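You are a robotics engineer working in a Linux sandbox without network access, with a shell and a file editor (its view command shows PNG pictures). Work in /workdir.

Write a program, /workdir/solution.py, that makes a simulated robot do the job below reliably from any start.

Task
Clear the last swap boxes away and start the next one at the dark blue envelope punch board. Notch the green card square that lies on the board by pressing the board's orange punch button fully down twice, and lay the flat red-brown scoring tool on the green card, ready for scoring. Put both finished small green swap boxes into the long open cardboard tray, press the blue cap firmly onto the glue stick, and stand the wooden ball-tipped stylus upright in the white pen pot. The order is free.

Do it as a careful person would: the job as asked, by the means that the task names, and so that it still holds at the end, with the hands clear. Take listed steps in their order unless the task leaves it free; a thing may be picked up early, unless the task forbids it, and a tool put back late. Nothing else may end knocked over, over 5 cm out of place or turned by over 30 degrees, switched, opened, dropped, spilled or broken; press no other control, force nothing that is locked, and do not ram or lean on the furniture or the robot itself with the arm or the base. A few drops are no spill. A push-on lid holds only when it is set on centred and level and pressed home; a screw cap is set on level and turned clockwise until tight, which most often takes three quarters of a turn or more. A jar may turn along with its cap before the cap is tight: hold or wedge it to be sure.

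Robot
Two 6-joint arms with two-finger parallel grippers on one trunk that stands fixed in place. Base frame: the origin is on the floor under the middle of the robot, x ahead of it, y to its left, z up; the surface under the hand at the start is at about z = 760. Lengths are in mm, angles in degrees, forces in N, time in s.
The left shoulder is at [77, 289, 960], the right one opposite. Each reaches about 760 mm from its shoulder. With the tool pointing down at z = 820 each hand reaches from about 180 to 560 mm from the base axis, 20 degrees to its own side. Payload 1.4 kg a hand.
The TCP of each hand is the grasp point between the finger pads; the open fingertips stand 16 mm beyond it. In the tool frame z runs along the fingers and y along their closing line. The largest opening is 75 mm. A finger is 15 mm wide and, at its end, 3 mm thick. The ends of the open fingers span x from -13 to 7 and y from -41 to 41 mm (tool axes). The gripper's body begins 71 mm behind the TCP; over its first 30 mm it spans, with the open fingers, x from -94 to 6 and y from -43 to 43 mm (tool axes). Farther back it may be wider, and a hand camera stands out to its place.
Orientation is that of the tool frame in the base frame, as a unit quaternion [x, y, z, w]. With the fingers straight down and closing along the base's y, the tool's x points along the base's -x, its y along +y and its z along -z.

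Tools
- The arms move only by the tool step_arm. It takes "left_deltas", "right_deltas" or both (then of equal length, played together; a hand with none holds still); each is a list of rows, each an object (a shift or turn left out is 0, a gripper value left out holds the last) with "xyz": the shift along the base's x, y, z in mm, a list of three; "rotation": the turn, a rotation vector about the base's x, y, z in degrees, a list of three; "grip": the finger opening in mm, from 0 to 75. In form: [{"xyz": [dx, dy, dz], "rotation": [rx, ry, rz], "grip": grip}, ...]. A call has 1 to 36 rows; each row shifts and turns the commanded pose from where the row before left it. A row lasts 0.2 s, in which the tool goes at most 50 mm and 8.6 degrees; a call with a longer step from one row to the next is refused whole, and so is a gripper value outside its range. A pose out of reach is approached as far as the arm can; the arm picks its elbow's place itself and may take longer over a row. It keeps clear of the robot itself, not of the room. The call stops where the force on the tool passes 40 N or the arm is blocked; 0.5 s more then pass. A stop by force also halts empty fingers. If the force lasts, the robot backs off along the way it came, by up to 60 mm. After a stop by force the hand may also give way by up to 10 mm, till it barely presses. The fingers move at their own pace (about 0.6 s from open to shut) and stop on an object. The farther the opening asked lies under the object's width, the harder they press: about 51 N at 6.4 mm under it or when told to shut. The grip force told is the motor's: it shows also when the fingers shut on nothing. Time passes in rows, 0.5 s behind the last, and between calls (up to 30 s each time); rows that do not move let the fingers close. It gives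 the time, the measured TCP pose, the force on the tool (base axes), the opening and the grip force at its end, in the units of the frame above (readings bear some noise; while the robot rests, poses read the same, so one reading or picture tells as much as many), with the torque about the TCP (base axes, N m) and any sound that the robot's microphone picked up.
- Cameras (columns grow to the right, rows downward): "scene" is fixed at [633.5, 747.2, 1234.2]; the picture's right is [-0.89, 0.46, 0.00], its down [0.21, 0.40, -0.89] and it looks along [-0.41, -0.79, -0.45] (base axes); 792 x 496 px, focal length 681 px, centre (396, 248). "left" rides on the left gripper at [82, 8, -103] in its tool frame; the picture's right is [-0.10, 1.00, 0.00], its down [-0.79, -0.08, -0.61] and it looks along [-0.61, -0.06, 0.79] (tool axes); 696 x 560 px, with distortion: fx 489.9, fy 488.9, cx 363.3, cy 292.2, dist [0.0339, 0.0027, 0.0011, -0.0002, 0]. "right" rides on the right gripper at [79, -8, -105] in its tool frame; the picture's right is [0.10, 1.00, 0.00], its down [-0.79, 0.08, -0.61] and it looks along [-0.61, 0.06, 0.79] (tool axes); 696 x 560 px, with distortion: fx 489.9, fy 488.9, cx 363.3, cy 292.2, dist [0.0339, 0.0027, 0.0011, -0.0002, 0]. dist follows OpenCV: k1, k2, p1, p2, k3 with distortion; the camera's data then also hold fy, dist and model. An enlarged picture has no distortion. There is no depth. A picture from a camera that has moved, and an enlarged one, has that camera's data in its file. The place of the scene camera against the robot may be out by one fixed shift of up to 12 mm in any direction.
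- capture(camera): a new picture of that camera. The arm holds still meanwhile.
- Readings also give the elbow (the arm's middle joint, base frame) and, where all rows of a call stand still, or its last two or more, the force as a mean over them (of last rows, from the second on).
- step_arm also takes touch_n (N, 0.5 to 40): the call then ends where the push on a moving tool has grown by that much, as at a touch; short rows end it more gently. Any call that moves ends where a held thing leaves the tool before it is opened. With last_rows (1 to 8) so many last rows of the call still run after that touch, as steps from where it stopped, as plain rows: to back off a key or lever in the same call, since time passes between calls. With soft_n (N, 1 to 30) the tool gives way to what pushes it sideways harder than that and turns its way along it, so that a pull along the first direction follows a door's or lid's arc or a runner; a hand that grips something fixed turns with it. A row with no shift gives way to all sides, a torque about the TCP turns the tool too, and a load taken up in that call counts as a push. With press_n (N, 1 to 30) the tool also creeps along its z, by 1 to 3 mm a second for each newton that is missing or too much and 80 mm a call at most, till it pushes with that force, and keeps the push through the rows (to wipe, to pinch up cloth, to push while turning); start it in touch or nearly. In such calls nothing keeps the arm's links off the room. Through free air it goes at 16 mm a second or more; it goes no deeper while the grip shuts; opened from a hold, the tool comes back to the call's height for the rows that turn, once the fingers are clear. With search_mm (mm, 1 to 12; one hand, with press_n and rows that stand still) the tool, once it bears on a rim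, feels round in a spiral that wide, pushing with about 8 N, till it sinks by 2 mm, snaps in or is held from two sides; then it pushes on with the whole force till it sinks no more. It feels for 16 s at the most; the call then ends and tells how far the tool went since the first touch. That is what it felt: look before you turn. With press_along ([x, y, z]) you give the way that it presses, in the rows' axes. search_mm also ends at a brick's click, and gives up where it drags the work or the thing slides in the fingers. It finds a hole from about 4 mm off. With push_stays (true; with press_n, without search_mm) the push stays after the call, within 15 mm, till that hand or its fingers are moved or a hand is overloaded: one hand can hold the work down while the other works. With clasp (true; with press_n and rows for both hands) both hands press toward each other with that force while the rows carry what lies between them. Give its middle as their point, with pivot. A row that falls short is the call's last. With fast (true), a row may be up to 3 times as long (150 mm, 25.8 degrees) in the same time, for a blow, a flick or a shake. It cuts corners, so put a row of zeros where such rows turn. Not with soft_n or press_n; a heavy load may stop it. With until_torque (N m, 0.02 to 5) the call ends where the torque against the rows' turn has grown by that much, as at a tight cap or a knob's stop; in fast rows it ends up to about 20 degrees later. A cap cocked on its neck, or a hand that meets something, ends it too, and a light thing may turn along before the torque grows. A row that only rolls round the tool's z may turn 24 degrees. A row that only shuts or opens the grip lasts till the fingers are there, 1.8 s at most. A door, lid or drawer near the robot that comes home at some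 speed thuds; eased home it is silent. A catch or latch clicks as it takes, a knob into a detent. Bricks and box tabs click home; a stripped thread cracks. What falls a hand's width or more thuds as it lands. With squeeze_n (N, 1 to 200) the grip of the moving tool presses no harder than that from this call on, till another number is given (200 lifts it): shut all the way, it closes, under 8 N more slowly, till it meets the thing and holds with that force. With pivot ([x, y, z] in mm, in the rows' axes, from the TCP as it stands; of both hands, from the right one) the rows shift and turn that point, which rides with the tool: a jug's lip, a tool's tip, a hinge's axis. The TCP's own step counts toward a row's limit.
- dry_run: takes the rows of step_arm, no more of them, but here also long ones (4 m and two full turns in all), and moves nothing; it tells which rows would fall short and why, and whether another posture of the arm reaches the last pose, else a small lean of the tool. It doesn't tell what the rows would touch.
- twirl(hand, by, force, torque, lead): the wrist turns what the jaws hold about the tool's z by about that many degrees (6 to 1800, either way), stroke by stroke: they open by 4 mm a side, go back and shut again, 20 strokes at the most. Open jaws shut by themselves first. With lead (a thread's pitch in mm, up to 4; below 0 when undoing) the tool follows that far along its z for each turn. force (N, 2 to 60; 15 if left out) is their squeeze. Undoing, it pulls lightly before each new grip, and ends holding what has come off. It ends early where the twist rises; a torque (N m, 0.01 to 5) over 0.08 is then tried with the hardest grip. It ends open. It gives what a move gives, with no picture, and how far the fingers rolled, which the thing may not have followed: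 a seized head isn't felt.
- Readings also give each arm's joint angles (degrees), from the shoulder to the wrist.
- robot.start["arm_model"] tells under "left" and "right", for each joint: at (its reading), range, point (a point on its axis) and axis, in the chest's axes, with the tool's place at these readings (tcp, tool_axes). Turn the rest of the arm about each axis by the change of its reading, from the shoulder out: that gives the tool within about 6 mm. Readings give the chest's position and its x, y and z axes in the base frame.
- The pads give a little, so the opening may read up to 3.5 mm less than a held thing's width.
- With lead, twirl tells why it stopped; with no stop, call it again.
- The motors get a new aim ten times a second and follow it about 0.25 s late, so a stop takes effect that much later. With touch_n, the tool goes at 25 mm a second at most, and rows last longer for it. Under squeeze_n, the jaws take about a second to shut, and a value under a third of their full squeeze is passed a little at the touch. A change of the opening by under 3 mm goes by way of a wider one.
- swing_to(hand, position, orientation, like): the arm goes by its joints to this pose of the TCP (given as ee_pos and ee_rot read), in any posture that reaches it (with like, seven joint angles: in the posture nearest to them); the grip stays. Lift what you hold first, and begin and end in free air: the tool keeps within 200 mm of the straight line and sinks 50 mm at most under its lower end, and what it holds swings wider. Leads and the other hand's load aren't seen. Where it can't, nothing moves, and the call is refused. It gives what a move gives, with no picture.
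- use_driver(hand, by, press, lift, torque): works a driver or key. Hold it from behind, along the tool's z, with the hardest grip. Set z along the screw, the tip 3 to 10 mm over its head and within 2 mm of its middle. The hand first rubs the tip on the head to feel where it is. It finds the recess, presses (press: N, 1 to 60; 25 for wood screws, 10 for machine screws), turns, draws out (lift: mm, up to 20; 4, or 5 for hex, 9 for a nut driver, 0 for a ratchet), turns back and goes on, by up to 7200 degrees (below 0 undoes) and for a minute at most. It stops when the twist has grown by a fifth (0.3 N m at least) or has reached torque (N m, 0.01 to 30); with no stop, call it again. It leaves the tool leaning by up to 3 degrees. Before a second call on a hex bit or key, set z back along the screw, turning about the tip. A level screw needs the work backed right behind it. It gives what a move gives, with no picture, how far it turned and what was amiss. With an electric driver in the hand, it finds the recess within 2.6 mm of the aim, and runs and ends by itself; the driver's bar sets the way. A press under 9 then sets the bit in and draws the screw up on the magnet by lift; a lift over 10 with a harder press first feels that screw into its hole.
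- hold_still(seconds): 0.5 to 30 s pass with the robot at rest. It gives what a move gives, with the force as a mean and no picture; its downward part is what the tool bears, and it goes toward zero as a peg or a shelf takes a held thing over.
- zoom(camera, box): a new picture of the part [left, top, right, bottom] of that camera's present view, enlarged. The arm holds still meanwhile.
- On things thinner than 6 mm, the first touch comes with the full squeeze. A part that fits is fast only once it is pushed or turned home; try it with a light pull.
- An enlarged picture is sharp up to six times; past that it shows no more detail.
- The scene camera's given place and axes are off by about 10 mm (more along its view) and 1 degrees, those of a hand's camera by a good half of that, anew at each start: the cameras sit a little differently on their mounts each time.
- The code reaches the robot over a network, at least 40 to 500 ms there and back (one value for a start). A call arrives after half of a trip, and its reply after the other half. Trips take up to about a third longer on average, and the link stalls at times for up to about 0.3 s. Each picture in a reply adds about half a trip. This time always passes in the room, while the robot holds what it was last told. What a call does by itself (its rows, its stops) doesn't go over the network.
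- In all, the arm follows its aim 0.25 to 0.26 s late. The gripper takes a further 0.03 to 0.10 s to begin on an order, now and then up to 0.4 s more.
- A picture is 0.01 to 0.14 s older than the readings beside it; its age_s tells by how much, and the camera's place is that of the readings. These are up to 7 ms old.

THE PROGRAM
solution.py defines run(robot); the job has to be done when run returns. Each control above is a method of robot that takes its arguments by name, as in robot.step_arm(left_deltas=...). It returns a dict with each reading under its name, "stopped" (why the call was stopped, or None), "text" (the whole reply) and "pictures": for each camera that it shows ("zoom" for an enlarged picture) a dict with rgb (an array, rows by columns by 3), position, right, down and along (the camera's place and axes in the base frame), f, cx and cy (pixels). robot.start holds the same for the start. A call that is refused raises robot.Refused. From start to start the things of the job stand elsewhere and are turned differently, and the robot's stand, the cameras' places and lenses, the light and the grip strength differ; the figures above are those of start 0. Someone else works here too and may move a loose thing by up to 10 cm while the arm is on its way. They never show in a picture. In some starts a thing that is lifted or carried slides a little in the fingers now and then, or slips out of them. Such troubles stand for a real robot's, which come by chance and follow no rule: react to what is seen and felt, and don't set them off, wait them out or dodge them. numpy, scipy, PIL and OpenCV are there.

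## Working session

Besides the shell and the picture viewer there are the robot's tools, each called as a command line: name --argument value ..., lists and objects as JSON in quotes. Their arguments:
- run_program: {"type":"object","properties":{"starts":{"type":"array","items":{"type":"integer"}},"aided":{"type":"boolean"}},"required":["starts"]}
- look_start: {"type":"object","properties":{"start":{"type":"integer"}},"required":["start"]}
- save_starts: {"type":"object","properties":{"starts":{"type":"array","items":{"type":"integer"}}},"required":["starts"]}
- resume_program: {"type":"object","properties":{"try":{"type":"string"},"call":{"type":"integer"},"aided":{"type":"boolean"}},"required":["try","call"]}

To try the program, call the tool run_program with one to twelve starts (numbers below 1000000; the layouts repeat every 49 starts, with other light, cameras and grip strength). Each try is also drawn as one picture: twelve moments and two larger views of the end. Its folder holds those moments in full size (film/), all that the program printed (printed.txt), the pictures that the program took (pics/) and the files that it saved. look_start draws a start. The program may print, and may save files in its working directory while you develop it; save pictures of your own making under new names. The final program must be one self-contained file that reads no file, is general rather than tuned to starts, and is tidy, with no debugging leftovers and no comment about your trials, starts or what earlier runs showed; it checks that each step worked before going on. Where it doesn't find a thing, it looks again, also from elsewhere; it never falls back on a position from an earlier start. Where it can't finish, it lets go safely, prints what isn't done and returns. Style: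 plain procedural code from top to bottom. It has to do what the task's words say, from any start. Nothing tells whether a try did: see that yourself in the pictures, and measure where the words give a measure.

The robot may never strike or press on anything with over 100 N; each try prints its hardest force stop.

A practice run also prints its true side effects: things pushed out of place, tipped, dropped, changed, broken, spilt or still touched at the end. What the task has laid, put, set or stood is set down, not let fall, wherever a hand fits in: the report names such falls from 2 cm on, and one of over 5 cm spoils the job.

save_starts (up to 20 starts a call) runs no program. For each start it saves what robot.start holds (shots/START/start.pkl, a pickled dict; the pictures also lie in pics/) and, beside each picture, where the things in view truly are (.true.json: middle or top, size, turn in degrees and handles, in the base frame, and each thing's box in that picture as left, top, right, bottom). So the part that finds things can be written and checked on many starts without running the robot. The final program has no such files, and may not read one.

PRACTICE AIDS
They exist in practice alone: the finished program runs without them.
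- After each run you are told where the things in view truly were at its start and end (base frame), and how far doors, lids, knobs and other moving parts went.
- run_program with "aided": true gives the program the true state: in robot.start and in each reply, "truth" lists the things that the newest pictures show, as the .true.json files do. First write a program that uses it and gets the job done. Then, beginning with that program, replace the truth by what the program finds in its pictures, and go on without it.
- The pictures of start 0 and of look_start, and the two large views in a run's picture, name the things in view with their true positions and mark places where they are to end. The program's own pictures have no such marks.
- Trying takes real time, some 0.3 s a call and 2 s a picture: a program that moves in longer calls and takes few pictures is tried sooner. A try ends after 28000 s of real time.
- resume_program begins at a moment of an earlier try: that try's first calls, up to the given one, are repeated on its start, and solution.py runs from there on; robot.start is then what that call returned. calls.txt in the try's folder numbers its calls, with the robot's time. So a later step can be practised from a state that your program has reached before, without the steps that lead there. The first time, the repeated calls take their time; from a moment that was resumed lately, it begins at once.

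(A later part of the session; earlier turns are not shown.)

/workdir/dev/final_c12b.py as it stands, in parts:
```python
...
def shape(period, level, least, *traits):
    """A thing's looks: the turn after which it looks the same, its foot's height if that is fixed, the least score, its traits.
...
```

run_program --starts '[1001,1013,1029,1043,1075,1080,1107,1122,1136,1162]'

```text
start 1001: the program ran to its end; ended at 509 s after 318 calls; force stops 0; side effects: none; picture: runs/066_start1001/film.png
truly, at the start (base frame, mm): orange punch button middle [399.0, 50.0, 787.0], slid to -0.0 (shut 0.0, open 8.0); swap box middle [549.0, 215.0, 773.0], turned -90.0 degrees; cardboard tray top [299.0, 324.0, 764.0], turned 142.0 degrees; swap box middle [549.0, 125.0, 773.0], turned -90.0 degrees; glue stick middle [549.0, 15.0, 804.0], turned -90.0 degrees; scoring tool middle [245.0, -171.0, 763.0], turned -168.0 degrees; card square middle [335.0, 50.0, 768.0]; ball stylus middle [379.0, -255.0, 764.0], turned -134.0 degrees; pen pot top [440.0, -145.0, 764.0], turned -90.0 degrees; pen pot middle [440.0, -145.0, 809.0], turned -90.0 degrees; envelope punch board middle [341.0, 49.0, 771.0], turned -90.0 degrees; glue stick cap middle [550.0, -70.0, 778.0], turned -90.0 degrees; cardboard tray middle [299.0, 324.0, 774.0], turned 142.0 degrees; circle punch lever middle [547.0, -276.0, 802.0], turned to -0.0 degrees (shut 0.0, open 7.0); circle punch middle [553.0, -275.0, 775.0], turned -86.0 degrees; heart punch lever middle [554.0, -385.0, 803.0], turned to -0.0 degrees (shut 0.0, open 7.0)
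truly, at the end (base frame, mm): orange punch button middle [400.0, 50.0, 787.0], slid to -0.0 (shut 0.0, open 8.0); swap box middle [333.0, 295.0, 773.0], turned 171.0 degrees; cardboard tray top [299.0, 324.0, 764.0], turned 142.0 degrees; swap box middle [263.0, 353.0, 773.0], turned -139.0 degrees; glue stick middle [550.0, 15.0, 804.0], turned -90.0 degrees; scoring tool middle [331.0, 49.0, 771.0], turned -102.0 degrees; card square middle [335.0, 50.0, 768.0]; ball stylus middle [456.0, -170.0, 817.0], turned 110.0 degrees; pen pot top [444.0, -150.0, 764.0], turned -90.0 degrees; cardboard tray middle [299.0, 324.0, 774.0], turned 142.0 degrees; pen pot middle [444.0, -150.0, 809.0], turned -90.0 degrees; envelope punch board middle [341.0, 49.0, 771.0], turned -90.0 degrees; circle punch lever middle [547.0, -276.0, 802.0], turned to -0.0 degrees (shut 0.0, open 7.0); circle punch middle [553.0, -275.0, 775.0], turned -86.0 degrees; heart punch lever middle [554.0, -385.0, 803.0], turned to -0.0 degrees (shut 0.0, open 7.0); glue stick cap middle [550.0, 15.0, 838.0], turned -89.0 degrees
truly, parts that move: orange punch button slides from 0 (shut) to 8 (open) mm: -0 at the start, -0 to 8 on the way, -0 at the end; circle punch lever turns from 0 (shut) to 7 (open) degrees: -0 at the start, -0 to -0 on the way, -0 at the end; heart punch lever turns from 0 (shut) to 7 (open) degrees: -0 at the start, -0 to -0 on the way, -0 at the end; flower embosser lever turns from 0 (shut) to 7 (open) degrees: -0 at the start, -0 to -0 on the way, -0 at the end; kitchen scale tare button slides from 0 (shut) to 2 (open) mm: -0 at the start, -0 to -0 on the way, -0 at the end

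start 1013: the program ran to its end; ended at 600 s after 318 calls; force stops 0; side effects: none; picture: runs/066_start1013/film.png
truly, at the start (base frame, mm): orange punch button middle [399.0, 50.0, 787.0], slid to -0.0 (shut 0.0, open 8.0); swap box middle [549.0, 215.0, 773.0], turned -90.0 degrees; cardboard tray top [300.0, 334.0, 764.0], turned -108.0 degrees; swap box middle [549.0, 125.0, 773.0], turned -90.0 degrees; glue stick middle [549.0, 15.0, 804.0], turned -90.0 degrees; scoring tool middle [250.0, -218.0, 763.0], turned -151.0 degrees; card square middle [335.0, 50.0, 768.0]; ball stylus middle [435.0, -223.0, 764.0], turned -7.0 degrees; pen pot top [407.0, -152.0, 764.0], turned 8.0 degrees; envelope punch board middle [341.0, 49.0, 771.0], turned -90.0 degrees; pen pot middle [407.0, -152.0, 809.0], turned 8.0 degrees; cardboard tray middle [300.0, 334.0, 774.0], turned -108.0 degrees; glue stick cap middle [550.0, -70.0, 778.0], turned -90.0 degrees; circle punch lever middle [547.0, -276.0, 802.0], turned to -0.0 degrees (shut 0.0, open 7.0); card square middle [554.0, 386.0, 763.0]; circle punch middle [554.0, -275.0, 775.0], turned -86.0 degrees
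truly, at the end (base frame, mm): orange punch button middle [400.0, 50.0, 787.0], slid to -0.0 (shut 0.0, open 8.0); swap box middle [311.0, 378.0, 773.0], turned -59.0 degrees; cardboard tray top [300.0, 334.0, 764.0], turned -108.0 degrees; swap box middle [282.0, 293.0, 773.0], turned -39.0 degrees; glue stick middle [548.0, 14.0, 804.0], turned -90.0 degrees; scoring tool middle [330.0, 52.0, 771.0], turned -102.0 degrees; card square middle [335.0, 50.0, 768.0]; ball stylus middle [424.0, -174.0, 817.0], turned 138.0 degrees; pen pot top [409.0, -154.0, 764.0], turned 8.0 degrees; pen pot middle [409.0, -154.0, 809.0], turned 8.0 degrees; cardboard tray middle [300.0, 334.0, 774.0], turned -108.0 degrees; envelope punch board middle [341.0, 49.0, 771.0], turned -90.0 degrees; circle punch lever middle [547.0, -276.0, 802.0], turned to -0.0 degrees (shut 0.0, open 7.0); circle punch middle [554.0, -275.0, 775.0], turned -86.0 degrees; heart punch lever middle [554.0, -384.0, 803.0], turned to -0.0 degrees (shut 0.0, open 7.0); glue stick cap middle [548.0, 14.0, 838.0], turned -50.0 degrees
truly, parts that move: orange punch button slides from 0 (shut) to 8 (open) mm: -0 at the start, -0 to 8 on the way, -0 at the end; circle punch lever turns from 0 (shut) to 7 (open) degrees: -0 at the start, -0 to -0 on the way, -0 at the end; heart punch lever turns from 0 (shut) to 7 (open) degrees: -0 at the start, -0 to -0 on the way, -0 at the end; flower embosser lever turns from 0 (shut) to 7 (open) degrees: -0 at the start, -0 to -0 on the way, -0 at the end; kitchen scale tare button slides from 0 (shut) to 2 (open) mm: -0 at the start, -0 to -0 on the way, -0 at the end; green ink pad lid turns from 0 (shut) to 180 (open) degrees: -0 at the start, -0 to -0 on the way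, -0 at the end

start 1029: the program ran to its end; ended at 493 s after 325 calls; force stops 0; side effects: none; picture: runs/066_start1029/film.png
truly, at the start (base frame, mm): orange punch button middle [399.0, 0.0, 787.0], slid to -0.0 (shut 0.0, open 8.0); swap box middle [549.0, 165.0, 773.0], turned -90.0 degrees; cardboard tray top [340.0, 325.0, 764.0], turned 2.0 degrees; swap box middle [549.0, 75.0, 773.0], turned -90.0 degrees; glue stick middle [549.0, -35.0, 804.0], turned -90.0 degrees; scoring tool middle [320.0, -229.0, 763.0], turned 64.0 degrees; card square middle [335.0, 0.0, 768.0]; ball stylus middle [353.0, -328.0, 764.0], turned 165.0 degrees; pen pot top [440.0, -195.0, 764.0], turned -90.0 degrees; envelope punch board middle [341.0, -1.0, 771.0], turned -90.0 degrees; pen pot middle [440.0, -195.0, 809.0], turned -90.0 degrees; cardboard tray middle [340.0, 325.0, 774.0], turned 2.0 degrees; glue stick cap middle [550.0, -120.0, 778.0], turned -90.0 degrees; circle punch lever middle [547.0, -326.0, 802.0], turned to -0.0 degrees (shut 0.0, open 7.0); card square middle [554.0, 336.0, 763.0]; circle punch middle [553.0, -325.0, 775.0], turned -86.0 degrees
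truly, at the end (base frame, mm): orange punch button middle [400.0, 0.0, 787.0], slid to -0.0 (shut 0.0, open 8.0); swap box middle [384.0, 327.0, 773.0], turned -89.0 degrees; cardboard tray top [340.0, 325.0, 764.0], turned 2.0 degrees; swap box middle [294.0, 325.0, 773.0], turned -49.0 degrees; glue stick middle [550.0, -35.0, 804.0], turned -90.0 degrees; scoring tool middle [332.0, 1.0, 771.0], turned 57.0 degrees; card square middle [335.0, 0.0, 768.0]; ball stylus middle [463.0, -186.0, 817.0], turned -163.0 degrees; pen pot top [443.0, -194.0, 764.0], turned -90.0 degrees; pen pot middle [443.0, -194.0, 809.0], turned -90.0 degrees; cardboard tray middle [340.0, 325.0, 774.0], turned 2.0 degrees; circle punch lever middle [547.0, -326.0, 802.0], turned to -0.0 degrees (shut 0.0, open 7.0); envelope punch board middle [341.0, -1.0, 771.0], turned -90.0 degrees; circle punch middle [553.0, -325.0, 775.0], turned -86.0 degrees; glue stick cap middle [550.0, -35.0, 838.0], turned -50.0 degrees; card square middle [554.0, 336.0, 763.0]
truly, parts that move: orange punch button slides from 0 (shut) to 8 (open) mm: -0 at the start, -0 to 8 on the way, -0 at the end; circle punch lever turns from 0 (shut) to 7 (open) degrees: -0 at the start, -0 to -0 on the way, -0 at the end; heart punch lever turns from 0 (shut) to 7 (open) degrees: -0 at the start, -0 to -0 on the way, -0 at the end; flower embosser lever turns from 0 (shut) to 7 (open) degrees: -0 at the start, -0 to -0 on the way, -0 at the end; kitchen scale tare button slides from 0 (shut) to 2 (open) mm: -0 at the start, -0 to -0 on the way, -0 at the end; green ink pad lid turns from 0 (shut) to 180 (open) degrees: -0 at the start, -0 to -0 on the way, -0 at the end

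start 1043: the program ran to its end; ended at 516 s after 344 calls; force stops 0; side effects: none; picture: runs/066_start1043/film.png
truly, at the start (base frame, mm): orange punch button middle [399.0, 0.0, 787.0], slid to -0.0 (shut 0.0, open 8.0); swap box middle [549.0, 165.0, 773.0], turned -90.0 degrees; cardboard tray top [344.0, 319.0, 764.0], turned -119.0 degrees; swap box middle [549.0, 75.0, 773.0], turned -90.0 degrees; glue stick middle [549.0, -35.0, 804.0], turned -90.0 degrees; scoring tool middle [350.0, -222.0, 763.0], turned -117.0 degrees; card square middle [335.0, 0.0, 768.0]; ball stylus middle [401.0, -371.0, 764.0], turned -166.0 degrees; pen pot top [440.0, -195.0, 764.0], turned -90.0 degrees; pen pot middle [440.0, -195.0, 809.0], turned -90.0 degrees; envelope punch board middle [341.0, -1.0, 771.0], turned -90.0 degrees; glue stick cap middle [550.0, -120.0, 778.0], turned -90.0 degrees; cardboard tray middle [344.0, 319.0, 774.0], turned -119.0 degrees; circle punch lever middle [547.0, -326.0, 802.0], turned to -0.0 degrees (shut 0.0, open 7.0); circle punch middle [553.0, -325.0, 775.0], turned -86.0 degrees; card square middle [554.0, 336.0, 763.0]
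truly, at the end (base frame, mm): orange punch button middle [400.0, 0.0, 787.0], slid to -0.0 (shut 0.0, open 8.0); swap box middle [361.0, 355.0, 773.0], turned -159.0 degrees; cardboard tray top [344.0, 319.0, 764.0], turned -119.0 degrees; swap box middle [320.0, 279.0, 773.0], turned -60.0 degrees; glue stick middle [549.0, -35.0, 804.0], turned -90.0 degrees; scoring tool middle [331.0, 0.0, 771.0], turned -102.0 degrees; card square middle [335.0, 0.0, 768.0]; ball stylus middle [464.0, -184.0, 817.0], turned -148.0 degrees; pen pot top [444.0, -194.0, 764.0], turned -90.0 degrees; pen pot middle [444.0, -194.0, 809.0], turned -90.0 degrees; cardboard tray middle [344.0, 319.0, 774.0], turned -119.0 degrees; circle punch lever middle [547.0, -326.0, 802.0], turned to -0.0 degrees (shut 0.0, open 7.0); envelope punch board middle [341.0, -1.0, 771.0], turned -90.0 degrees; circle punch middle [553.0, -325.0, 775.0], turned -86.0 degrees; glue stick cap middle [549.0, -35.0, 838.0], turned -50.0 degrees; card square middle [554.0, 336.0, 763.0]
truly, parts that move: orange punch button slides from 0 (shut) to 8 (open) mm: -0 at the start, -0 to 8 on the way, -0 at the end; circle punch lever turns from 0 (shut) to 7 (open) degrees: -0 at the start, -0 to -0 on the way, -0 at the end; heart punch lever turns from 0 (shut) to 7 (open) degrees: -0 at the start, -0 to -0 on the way, -0 at the end; flower embosser lever turns from 0 (shut) to 7 (open) degrees: -0 at the start, -0 to -0 on the way, -0 at the end; kitchen scale tare button slides from 0 (shut) to 2 (open) mm: -0 at the start, -0 to -0 on the way, -0 at the end
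move thing: the fingers missed the tool

start 1075: the program ran to its end; ended at 499 s after 283 calls; force stops 0; side effects: none; picture: runs/066_start1075/film.png
truly, at the start (base frame, mm): orange punch button middle [349.0, 50.0, 787.0], slid to -0.0 (shut 0.0, open 8.0); swap box middle [499.0, 215.0, 773.0], turned -90.0 degrees; cardboard tray top [328.0, 409.0, 764.0], turned -109.0 degrees; swap box middle [499.0, 125.0, 773.0], turned -90.0 degrees; glue stick middle [499.0, 15.0, 804.0], turned -90.0 degrees; scoring tool middle [265.0, -213.0, 763.0], turned -5.0 degrees; card square middle [285.0, 50.0, 768.0]; ball stylus middle [283.0, -301.0, 764.0], turned -131.0 degrees; pen pot top [390.0, -145.0, 764.0], turned -90.0 degrees; pen pot middle [390.0, -145.0, 809.0], turned -90.0 degrees; envelope punch board middle [291.0, 49.0, 771.0], turned -90.0 degrees; circle punch lever middle [497.0, -276.0, 802.0], turned to -0.0 degrees (shut 0.0, open 7.0); glue stick cap middle [500.0, -70.0, 778.0], turned -90.0 degrees; circle punch middle [503.0, -275.0, 775.0], turned -86.0 degrees; heart punch lever middle [504.0, -385.0, 803.0], turned to -0.0 degrees (shut 0.0, open 7.0); heart punch middle [508.0, -385.0, 775.0], turned -95.0 degrees
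truly, at the end (base frame, mm): orange punch button middle [350.0, 50.0, 787.0], slid to -0.0 (shut 0.0, open 8.0); swap box middle [311.0, 366.0, 773.0], turned -59.0 degrees; cardboard tray top [328.0, 409.0, 764.0], turned -109.0 degrees; swap box middle [341.0, 450.0, 773.0], turned -49.0 degrees; glue stick middle [499.0, 15.0, 804.0], turned -90.0 degrees; scoring tool middle [282.0, 51.0, 771.0], turned 58.0 degrees; card square middle [285.0, 50.0, 768.0]; ball stylus middle [413.0, -133.0, 816.0], turned -151.0 degrees; pen pot top [394.0, -143.0, 764.0], turned -90.0 degrees; pen pot middle [394.0, -143.0, 809.0], turned -90.0 degrees; circle punch lever middle [497.0, -276.0, 802.0], turned to -0.0 degrees (shut 0.0, open 7.0); cardboard tray middle [328.0, 409.0, 774.0], turned -109.0 degrees; envelope punch board middle [291.0, 49.0, 771.0], turned -90.0 degrees; circle punch middle [503.0, -275.0, 775.0], turned -86.0 degrees; heart punch lever middle [504.0, -385.0, 803.0], turned to -0.0 degrees (shut 0.0, open 7.0); glue stick cap middle [499.0, 15.0, 838.0], turned -89.0 degrees
truly, parts that move: orange punch button slides from 0 (shut) to 8 (open) mm: -0 at the start, -0 to 8 on the way, -0 at the end; circle punch lever turns from 0 (shut) to 7 (open) degrees: -0 at the start, -0 to -0 on the way, -0 at the end; heart punch lever turns from 0 (shut) to 7 (open) degrees: -0 at the start, -0 to -0 on the way, -0 at the end; flower embosser lever turns from 0 (shut) to 7 (open) degrees: -0 at the start, -0 to -0 on the way, -0 at the end; kitchen scale tare button slides from 0 (shut) to 2 (open) mm: -0 at the start, -0 to -0 on the way, -0 at the end

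start 1080: the program ran to its end; ended at 622 s after 326 calls; force stops 0; side effects: none; picture: runs/066_start1080/film.png
truly, at the start (base frame, mm): orange punch button middle [399.0, 0.0, 787.0], slid to -0.0 (shut 0.0, open 8.0); swap box middle [549.0, 165.0, 773.0], turned -90.0 degrees; cardboard tray top [301.0, 285.0, 764.0], turned -100.0 degrees; swap box middle [549.0, 75.0, 773.0], turned -90.0 degrees; glue stick middle [549.0, -35.0, 804.0], turned -90.0 degrees; scoring tool middle [300.0, -249.0, 763.0], turned 137.0 degrees; card square middle [335.0, 0.0, 768.0]; ball stylus middle [395.0, -406.0, 764.0], turned -166.0 degrees; pen pot top [440.0, -195.0, 764.0], turned -90.0 degrees; pen pot middle [440.0, -195.0, 809.0], turned -90.0 degrees; envelope punch board middle [341.0, -1.0, 771.0], turned -90.0 degrees; glue stick cap middle [550.0, -120.0, 778.0], turned -90.0 degrees; circle punch lever middle [547.0, -326.0, 802.0], turned to -0.0 degrees (shut 0.0, open 7.0); cardboard tray middle [301.0, 285.0, 774.0], turned -100.0 degrees; circle punch middle [554.0, -325.0, 775.0], turned -86.0 degrees; heart punch lever middle [554.0, -434.0, 803.0], turned to -0.0 degrees (shut 0.0, open 7.0)
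truly, at the end (base frame, mm): orange punch button middle [400.0, 0.0, 787.0], slid to -0.0 (shut 0.0, open 8.0); swap box middle [314.0, 329.0, 773.0], turned -51.0 degrees; cardboard tray top [305.0, 282.0, 764.0], turned -101.0 degrees; swap box middle [295.0, 242.0, 773.0], turned -141.0 degrees; glue stick middle [550.0, -35.0, 804.0], turned -90.0 degrees; scoring tool middle [330.0, -2.0, 771.0], turned -106.0 degrees; card square middle [335.0, 0.0, 768.0]; ball stylus middle [464.0, -184.0, 817.0], turned -152.0 degrees; pen pot top [444.0, -194.0, 764.0], turned -90.0 degrees; cardboard tray middle [305.0, 282.0, 774.0], turned -101.0 degrees; pen pot middle [444.0, -194.0, 809.0], turned -90.0 degrees; envelope punch board middle [341.0, -1.0, 771.0], turned -90.0 degrees; circle punch lever middle [547.0, -326.0, 802.0], turned to -0.0 degrees (shut 0.0, open 7.0); glue stick cap middle [550.0, -35.0, 838.0], turned -49.0 degrees; card square middle [554.0, 336.0, 763.0]; circle punch middle [554.0, -325.0, 775.0], turned -86.0 degrees
truly, parts that move: orange punch button slides from 0 (shut) to 8 (open) mm: -0 at the start, -0 to 8 on the way, -0 at the end; circle punch lever turns from 0 (shut) to 7 (open) degrees: -0 at the start, -0 to -0 on the way, -0 at the end; heart punch lever turns from 0 (shut) to 7 (open) degrees: -0 at the start, -0 to -0 on the way, -0 at the end; flower embosser lever turns from 0 (shut) to 7 (open) degrees: -0 at the start, -0 to -0 on the way, -0 at the end; kitchen scale tare button slides from 0 (shut) to 2 (open) mm: -0 at the start, -0 to -0 on the way, -0 at the end

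start 1107: the program ran to its end; ended at 484 s after 306 calls; force stops 0; side effects: none; picture: runs/066_start1107/film.png
truly, at the start (base frame, mm): orange punch button middle [349.0, 50.0, 787.0], slid to -0.0 (shut 0.0, open 8.0); swap box middle [499.0, 215.0, 773.0], turned -90.0 degrees; cardboard tray top [284.0, 294.0, 764.0], turned -7.0 degrees; swap box middle [499.0, 125.0, 773.0], turned -90.0 degrees; glue stick middle [499.0, 15.0, 804.0], turned -90.0 degrees; scoring tool middle [262.0, -180.0, 763.0], turned 76.0 degrees; card square middle [285.0, 50.0, 768.0]; ball stylus middle [385.0, -276.0, 764.0], turned 57.0 degrees; pen pot top [369.0, -142.0, 764.0], turned 180.0 degrees; pen pot middle [369.0, -142.0, 809.0], turned 180.0 degrees; cardboard tray middle [284.0, 294.0, 774.0], turned -7.0 degrees; envelope punch board middle [291.0, 49.0, 771.0], turned -90.0 degrees; glue stick cap middle [500.0, -70.0, 778.0], turned -90.0 degrees; circle punch lever middle [497.0, -276.0, 802.0], turned to -0.0 degrees (shut 0.0, open 7.0); card square middle [504.0, 386.0, 763.0]; circle punch middle [503.0, -275.0, 775.0], turned -86.0 degrees
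truly, at the end (base frame, mm): orange punch button middle [350.0, 50.0, 787.0], slid to -0.0 (shut 0.0, open 8.0); swap box middle [326.0, 288.0, 773.0], turned -98.0 degrees; cardboard tray top [284.0, 294.0, 764.0], turned -7.0 degrees; swap box middle [237.0, 298.0, 773.0], turned -117.0 degrees; glue stick middle [499.0, 15.0, 804.0], turned -90.0 degrees; scoring tool middle [284.0, 49.0, 771.0], turned -62.0 degrees; card square middle [285.0, 50.0, 768.0]; ball stylus middle [392.0, -131.0, 817.0], turned -149.0 degrees; pen pot top [372.0, -141.0, 764.0], turned 180.0 degrees; pen pot middle [372.0, -141.0, 809.0], turned 180.0 degrees; cardboard tray middle [284.0, 294.0, 774.0], turned -7.0 degrees; circle punch lever middle [497.0, -276.0, 802.0], turned to -0.0 degrees (shut 0.0, open 7.0); envelope punch board middle [291.0, 49.0, 771.0], turned -90.0 degrees; circle punch middle [503.0, -275.0, 775.0], turned -86.0 degrees; heart punch lever middle [504.0, -385.0, 803.0], turned to -0.0 degrees (shut 0.0, open 7.0); glue stick cap middle [499.0, 15.0, 838.0], turned -90.0 degrees
truly, parts that move: orange punch button slides from 0 (shut) to 8 (open) mm: -0 at the start, -0 to 8 on the way, -0 at the end; circle punch lever turns from 0 (shut) to 7 (open) degrees: -0 at the start, -0 to -0 on the way, -0 at the end; heart punch lever turns from 0 (shut) to 7 (open) degrees: -0 at the start, -0 to -0 on the way, -0 at the end; flower embosser lever turns from 0 (shut) to 7 (open) degrees: -0 at the start, -0 to -0 on the way, -0 at the end; kitchen scale tare button slides from 0 (shut) to 2 (open) mm: -0 at the start, -0 to -0 on the way, -0 at the end; green ink pad lid turns from 0 (shut) to 180 (open) degrees: -0 at the start, -0 to -0 on the way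, -0 at the end
move thing: the fingers missed the tool

start 1122: the program ran to its end; ended at 523 s after 336 calls; force stops 0; side effects: none; picture: runs/066_start1122/film.png
truly, at the start (base frame, mm): orange punch button middle [399.0, 0.0, 787.0], slid to -0.0 (shut 0.0, open 8.0); swap box middle [549.0, 165.0, 773.0], turned -90.0 degrees; cardboard tray top [291.0, 271.0, 764.0], turned 108.0 degrees; swap box middle [549.0, 75.0, 773.0], turned -90.0 degrees; glue stick middle [549.0, -35.0, 804.0], turned -90.0 degrees; scoring tool middle [220.0, -137.0, 763.0], turned 91.0 degrees; card square middle [335.0, 0.0, 768.0]; ball stylus middle [369.0, -308.0, 764.0], turned -20.0 degrees; pen pot top [361.0, -219.0, 764.0], turned 87.0 degrees; pen pot middle [361.0, -219.0, 809.0], turned 87.0 degrees; envelope punch board middle [341.0, -1.0, 771.0], turned -90.0 degrees; cardboard tray middle [291.0, 271.0, 774.0], turned 108.0 degrees; glue stick cap middle [550.0, -120.0, 778.0], turned -90.0 degrees; circle punch lever middle [547.0, -326.0, 802.0], turned to -0.0 degrees (shut 0.0, open 7.0); circle punch middle [554.0, -325.0, 775.0], turned -86.0 degrees; heart punch lever middle [554.0, -434.0, 803.0], turned to -0.0 degrees (shut 0.0, open 7.0)
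truly, at the end (base frame, mm): orange punch button middle [400.0, 0.0, 787.0], slid to -0.0 (shut 0.0, open 8.0); swap box middle [278.0, 314.0, 773.0], turned -172.0 degrees; cardboard tray top [291.0, 271.0, 764.0], turned 108.0 degrees; swap box middle [306.0, 229.0, 773.0], turned -132.0 degrees; glue stick middle [546.0, -37.0, 804.0], turned -90.0 degrees; scoring tool middle [333.0, 3.0, 771.0], turned 62.0 degrees; card square middle [335.0, 0.0, 768.0]; ball stylus middle [380.0, -244.0, 817.0], turned 131.0 degrees; pen pot top [365.0, -224.0, 764.0], turned 87.0 degrees; pen pot middle [365.0, -224.0, 809.0], turned 87.0 degrees; cardboard tray middle [291.0, 271.0, 774.0], turned 108.0 degrees; circle punch lever middle [547.0, -326.0, 802.0], turned to -0.0 degrees (shut 0.0, open 7.0); envelope punch board middle [341.0, -1.0, 771.0], turned -90.0 degrees; glue stick cap middle [546.0, -37.0, 838.0], turned -70.0 degrees; circle punch middle [554.0, -325.0, 775.0], turned -86.0 degrees; card square middle [554.0, 336.0, 763.0]
truly, parts that move: orange punch button slides from 0 (shut) to 8 (open) mm: -0 at the start, -0 to 8 on the way, -0 at the end; circle punch lever turns from 0 (shut) to 7 (open) degrees: -0 at the start, -0 to -0 on the way, -0 at the end; heart punch lever turns from 0 (shut) to 7 (open) degrees: -0 at the start, -0 to -0 on the way, -0 at the end; flower embosser lever turns from 0 (shut) to 7 (open) degrees: -0 at the start, -0 to -0 on the way, -0 at the end; kitchen scale tare button slides from 0 (shut) to 2 (open) mm: -0 at the start, -0 to -0 on the way, -0 at the end

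start 1136: the program ran to its end; ended at 626 s after 334 calls; force stops 1, the hardest at 40 N; side effects: none; picture: runs/066_start1136/film.png
truly, at the start (base frame, mm): orange punch button middle [399.0, 50.0, 787.0], slid to -0.0 (shut 0.0, open 8.0); swap box middle [549.0, 215.0, 773.0], turned -90.0 degrees; cardboard tray top [373.0, 297.0, 764.0], turned -91.0 degrees; swap box middle [549.0, 125.0, 773.0], turned -90.0 degrees; glue stick middle [549.0, 15.0, 804.0], turned -90.0 degrees; scoring tool middle [340.0, -168.0, 763.0], turned 104.0 degrees; card square middle [335.0, 50.0, 768.0]; ball stylus middle [474.0, -328.0, 764.0], turned 95.0 degrees; pen pot top [439.0, -183.0, 764.0], turned 90.0 degrees; envelope punch board middle [341.0, 49.0, 771.0], turned -90.0 degrees; pen pot middle [439.0, -183.0, 809.0], turned 90.0 degrees; cardboard tray middle [373.0, 297.0, 774.0], turned -91.0 degrees; glue stick cap middle [550.0, -70.0, 778.0], turned -90.0 degrees; circle punch lever middle [547.0, -276.0, 802.0], turned to -0.0 degrees (shut 0.0, open 7.0); circle punch middle [553.0, -275.0, 775.0], turned -86.0 degrees; card square middle [554.0, 386.0, 763.0]
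truly, at the end (base frame, mm): orange punch button middle [399.0, 50.0, 787.0], slid to -0.0 (shut 0.0, open 8.0); swap box middle [376.0, 342.0, 773.0], turned 169.0 degrees; cardboard tray top [373.0, 297.0, 764.0], turned -91.0 degrees; swap box middle [378.0, 251.0, 773.0], turned -137.0 degrees; glue stick middle [549.0, 15.0, 804.0], turned -90.0 degrees; scoring tool middle [331.0, 49.0, 771.0], turned 59.0 degrees; card square middle [335.0, 50.0, 768.0]; ball stylus middle [454.0, -209.0, 818.0], turned -61.0 degrees; pen pot top [440.0, -187.0, 764.0], turned 88.0 degrees; pen pot middle [440.0, -187.0, 809.0], turned 88.0 degrees; cardboard tray middle [373.0, 297.0, 774.0], turned -91.0 degrees; envelope punch board middle [341.0, 49.0, 771.0], turned -90.0 degrees; circle punch lever middle [547.0, -276.0, 802.0], turned to -0.0 degrees (shut 0.0, open 7.0); circle punch middle [553.0, -275.0, 775.0], turned -86.0 degrees; heart punch lever middle [554.0, -385.0, 803.0], turned to -0.0 degrees (shut 0.0, open 7.0); glue stick cap middle [549.0, 15.0, 838.0], turned -71.0 degrees
truly, parts that move: orange punch button slides from 0 (shut) to 8 (open) mm: -0 at the start, -0 to 8 on the way, -0 at the end; circle punch lever turns from 0 (shut) to 7 (open) degrees: -0 at the start, -0 to -0 on the way, -0 at the end; flower embosser lever turns from 0 (shut) to 7 (open) degrees: -0 at the start, -0 to -0 on the way, -0 at the end; heart punch lever turns from 0 (shut) to 7 (open) degrees: -0 at the start, -0 to -0 on the way, -0 at the end; kitchen scale tare button slides from 0 (shut) to 2 (open) mm: -0 at the start, -0 to -0 on the way, -0 at the end

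start 1162: the program ran to its end; ended at 545 s after 335 calls; force stops 0; side effects: none; picture: runs/066_start1162/film.png
truly, at the start (base frame, mm): orange punch button middle [399.0, 100.0, 787.0], slid to -0.0 (shut 0.0, open 8.0); swap box middle [549.0, 265.0, 773.0], turned -90.0 degrees; cardboard tray top [305.0, 348.0, 764.0], turned 24.0 degrees; swap box middle [549.0, 175.0, 773.0], turned -90.0 degrees; glue stick middle [549.0, 65.0, 804.0], turned -90.0 degrees; scoring tool middle [268.0, -178.0, 763.0], turned -149.0 degrees; card square middle [335.0, 100.0, 768.0]; ball stylus middle [358.0, -288.0, 764.0], turned 12.0 degrees; pen pot top [409.0, -105.0, 764.0], turned -94.0 degrees; pen pot middle [409.0, -105.0, 809.0], turned -94.0 degrees; envelope punch board middle [341.0, 99.0, 771.0], turned -90.0 degrees; cardboard tray middle [305.0, 348.0, 774.0], turned 24.0 degrees; glue stick cap middle [550.0, -20.0, 778.0], turned -90.0 degrees; circle punch lever middle [547.0, -226.0, 802.0], turned to -0.0 degrees (shut 0.0, open 7.0); card square middle [554.0, 436.0, 763.0]; circle punch middle [553.0, -225.0, 775.0], turned -86.0 degrees
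truly, at the end (base frame, mm): orange punch button middle [400.0, 100.0, 787.0], slid to -0.0 (shut 0.0, open 8.0); swap box middle [346.0, 367.0, 773.0], turned -76.0 degrees; cardboard tray top [305.0, 348.0, 764.0], turned 24.0 degrees; swap box middle [263.0, 330.0, 773.0], turned -36.0 degrees; glue stick middle [549.0, 65.0, 804.0], turned -90.0 degrees; scoring tool middle [333.0, 99.0, 771.0], turned -61.0 degrees; card square middle [335.0, 100.0, 768.0]; ball stylus middle [422.0, -125.0, 817.0], turned 109.0 degrees; pen pot top [410.0, -106.0, 764.0], turned -94.0 degrees; cardboard tray middle [305.0, 348.0, 774.0], turned 24.0 degrees; pen pot middle [410.0, -106.0, 809.0], turned -94.0 degrees; envelope punch board middle [341.0, 99.0, 771.0], turned -90.0 degrees; circle punch lever middle [547.0, -226.0, 802.0], turned to -0.0 degrees (shut 0.0, open 7.0); heart punch lever middle [554.0, -335.0, 803.0], turned to -0.0 degrees (shut 0.0, open 7.0); glue stick cap middle [549.0, 65.0, 838.0], turned -79.0 degrees; circle punch middle [553.0, -225.0, 775.0], turned -86.0 degrees
truly, parts that move: orange punch button slides from 0 (shut) to 8 (open) mm: -0 at the start, -0 to 8 on the way, -0 at the end; circle punch lever turns from 0 (shut) to 7 (open) degrees: -0 at the start, -0 to -0 on the way, -0 at the end; heart punch lever turns from 0 (shut) to 7 (open) degrees: -0 at the start, -0 to -0 on the way, -0 at the end; flower embosser lever turns from 0 (shut) to 7 (open) degrees: -0 at the start, -0 to -0 on the way, -0 at the end; kitchen scale tare button slides from 0 (shut) to 2 (open) mm: -0 at the start, -0 to -0 on the way, -0 at the end; red ink pad lid turns from 0 (shut) to 180 (open) degrees: -0 at the start, -0 to -0 on the way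, -0 at the end
```

View /workdir/runs/066_start1075/film.png

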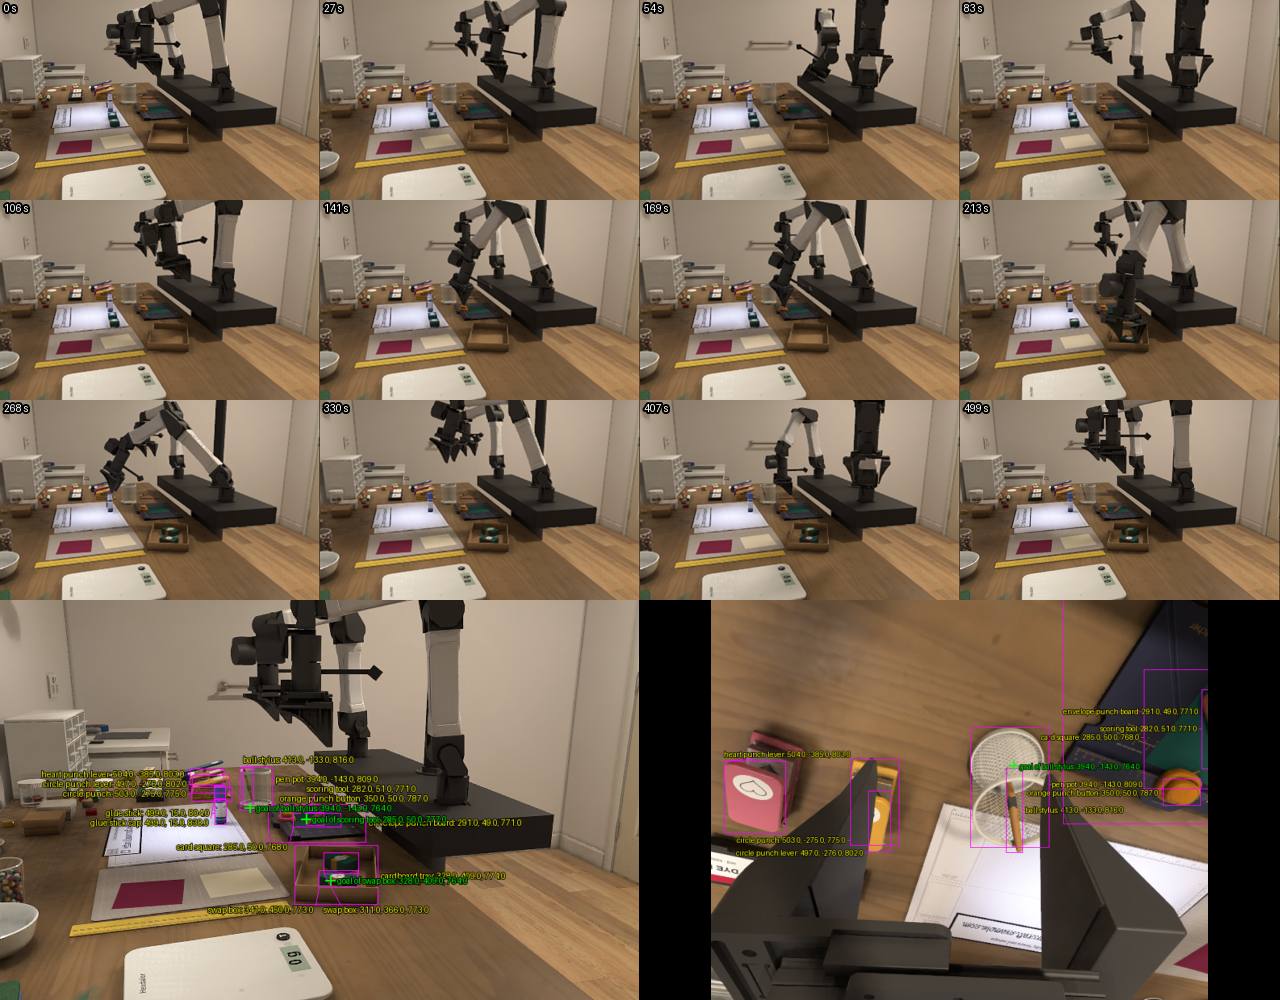

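```bash
cd /workdir; cmp solution.py dev/final_c12b.py && cmp solution.py runs/066_start1001/solution.py && echo same; python - <<'E'
import cv2,glob,numpy as np
ims=[]
for d in sorted(glob.glob('runs/066_start*')):
    im=cv2.imread(sorted(glob.glob(d+'/film/*.png'))[-1]); h,w=im.shape[:2]
    im=cv2.resize(im[int(.2*h):int(.92*h),int(.08*w):int(.62*w)],(300,250)); cv2.putText(im,d[-4:],(4,16),0,.55,(0,255,255),2); ims.append(im)
rows=[np.hstack(ims[:5]),np.hstack(ims[5:])]
for s in (1043,1107):
    P=sorted(glob.glob(f'runs/066_start{s}/pics/*.png'))[-22:-16]
    rows.append(np.hstack([cv2.putText(cv2.resize(cv2.imread(p),(250,200)),f'{s} '+p[-13:-4],(4,16),0,.5,(0,255,255),2) for p in P]))
cv2.imwrite('view/end66.png',np.vstack(rows))
E
```

```text
same
```

View /workdir/view/end66.png

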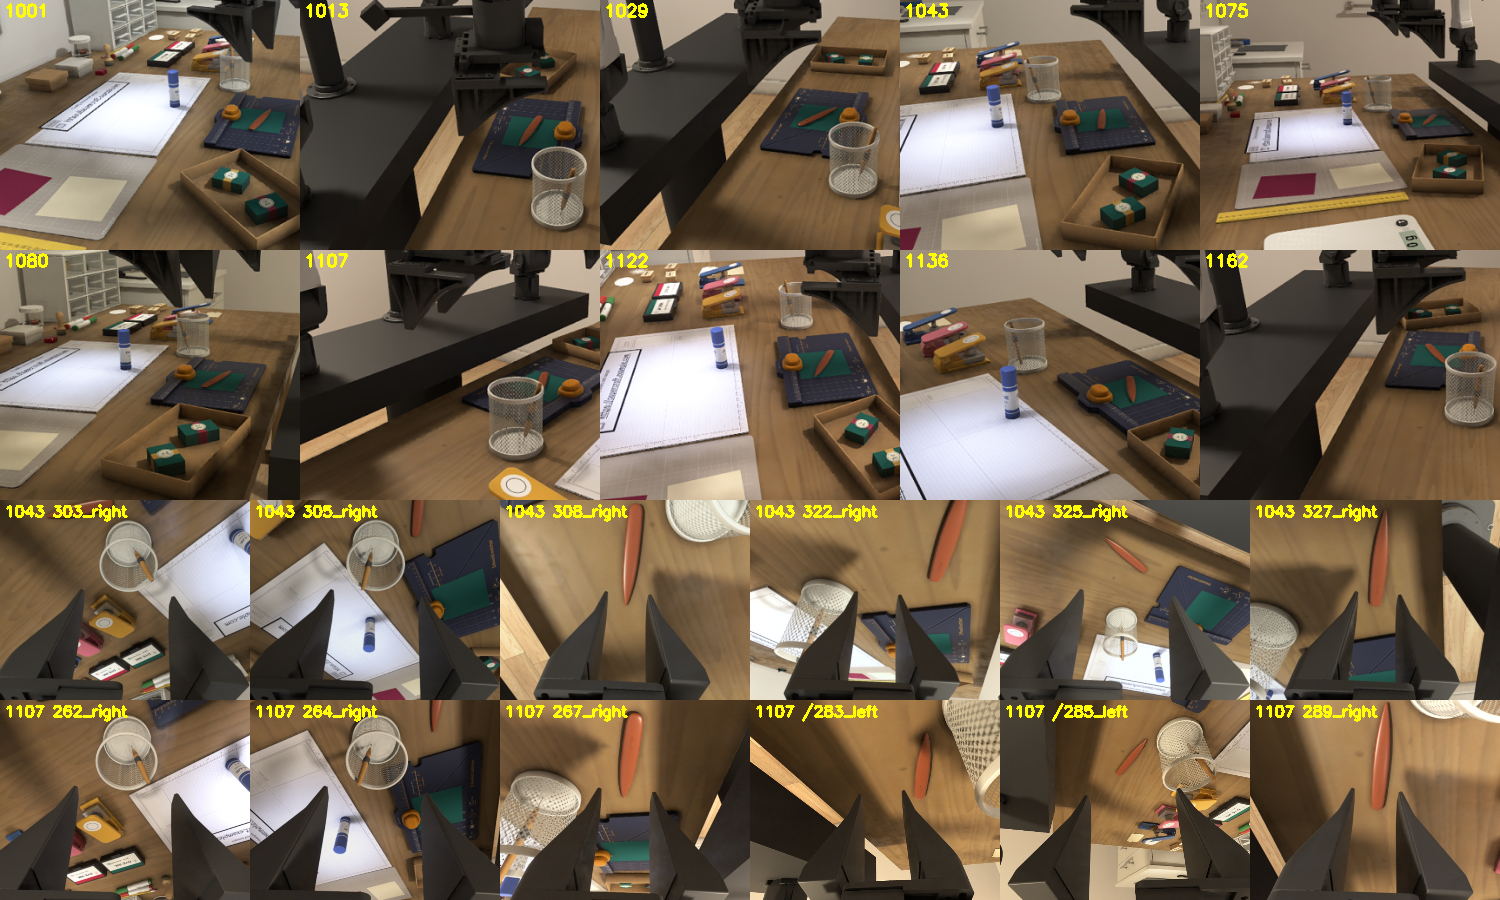

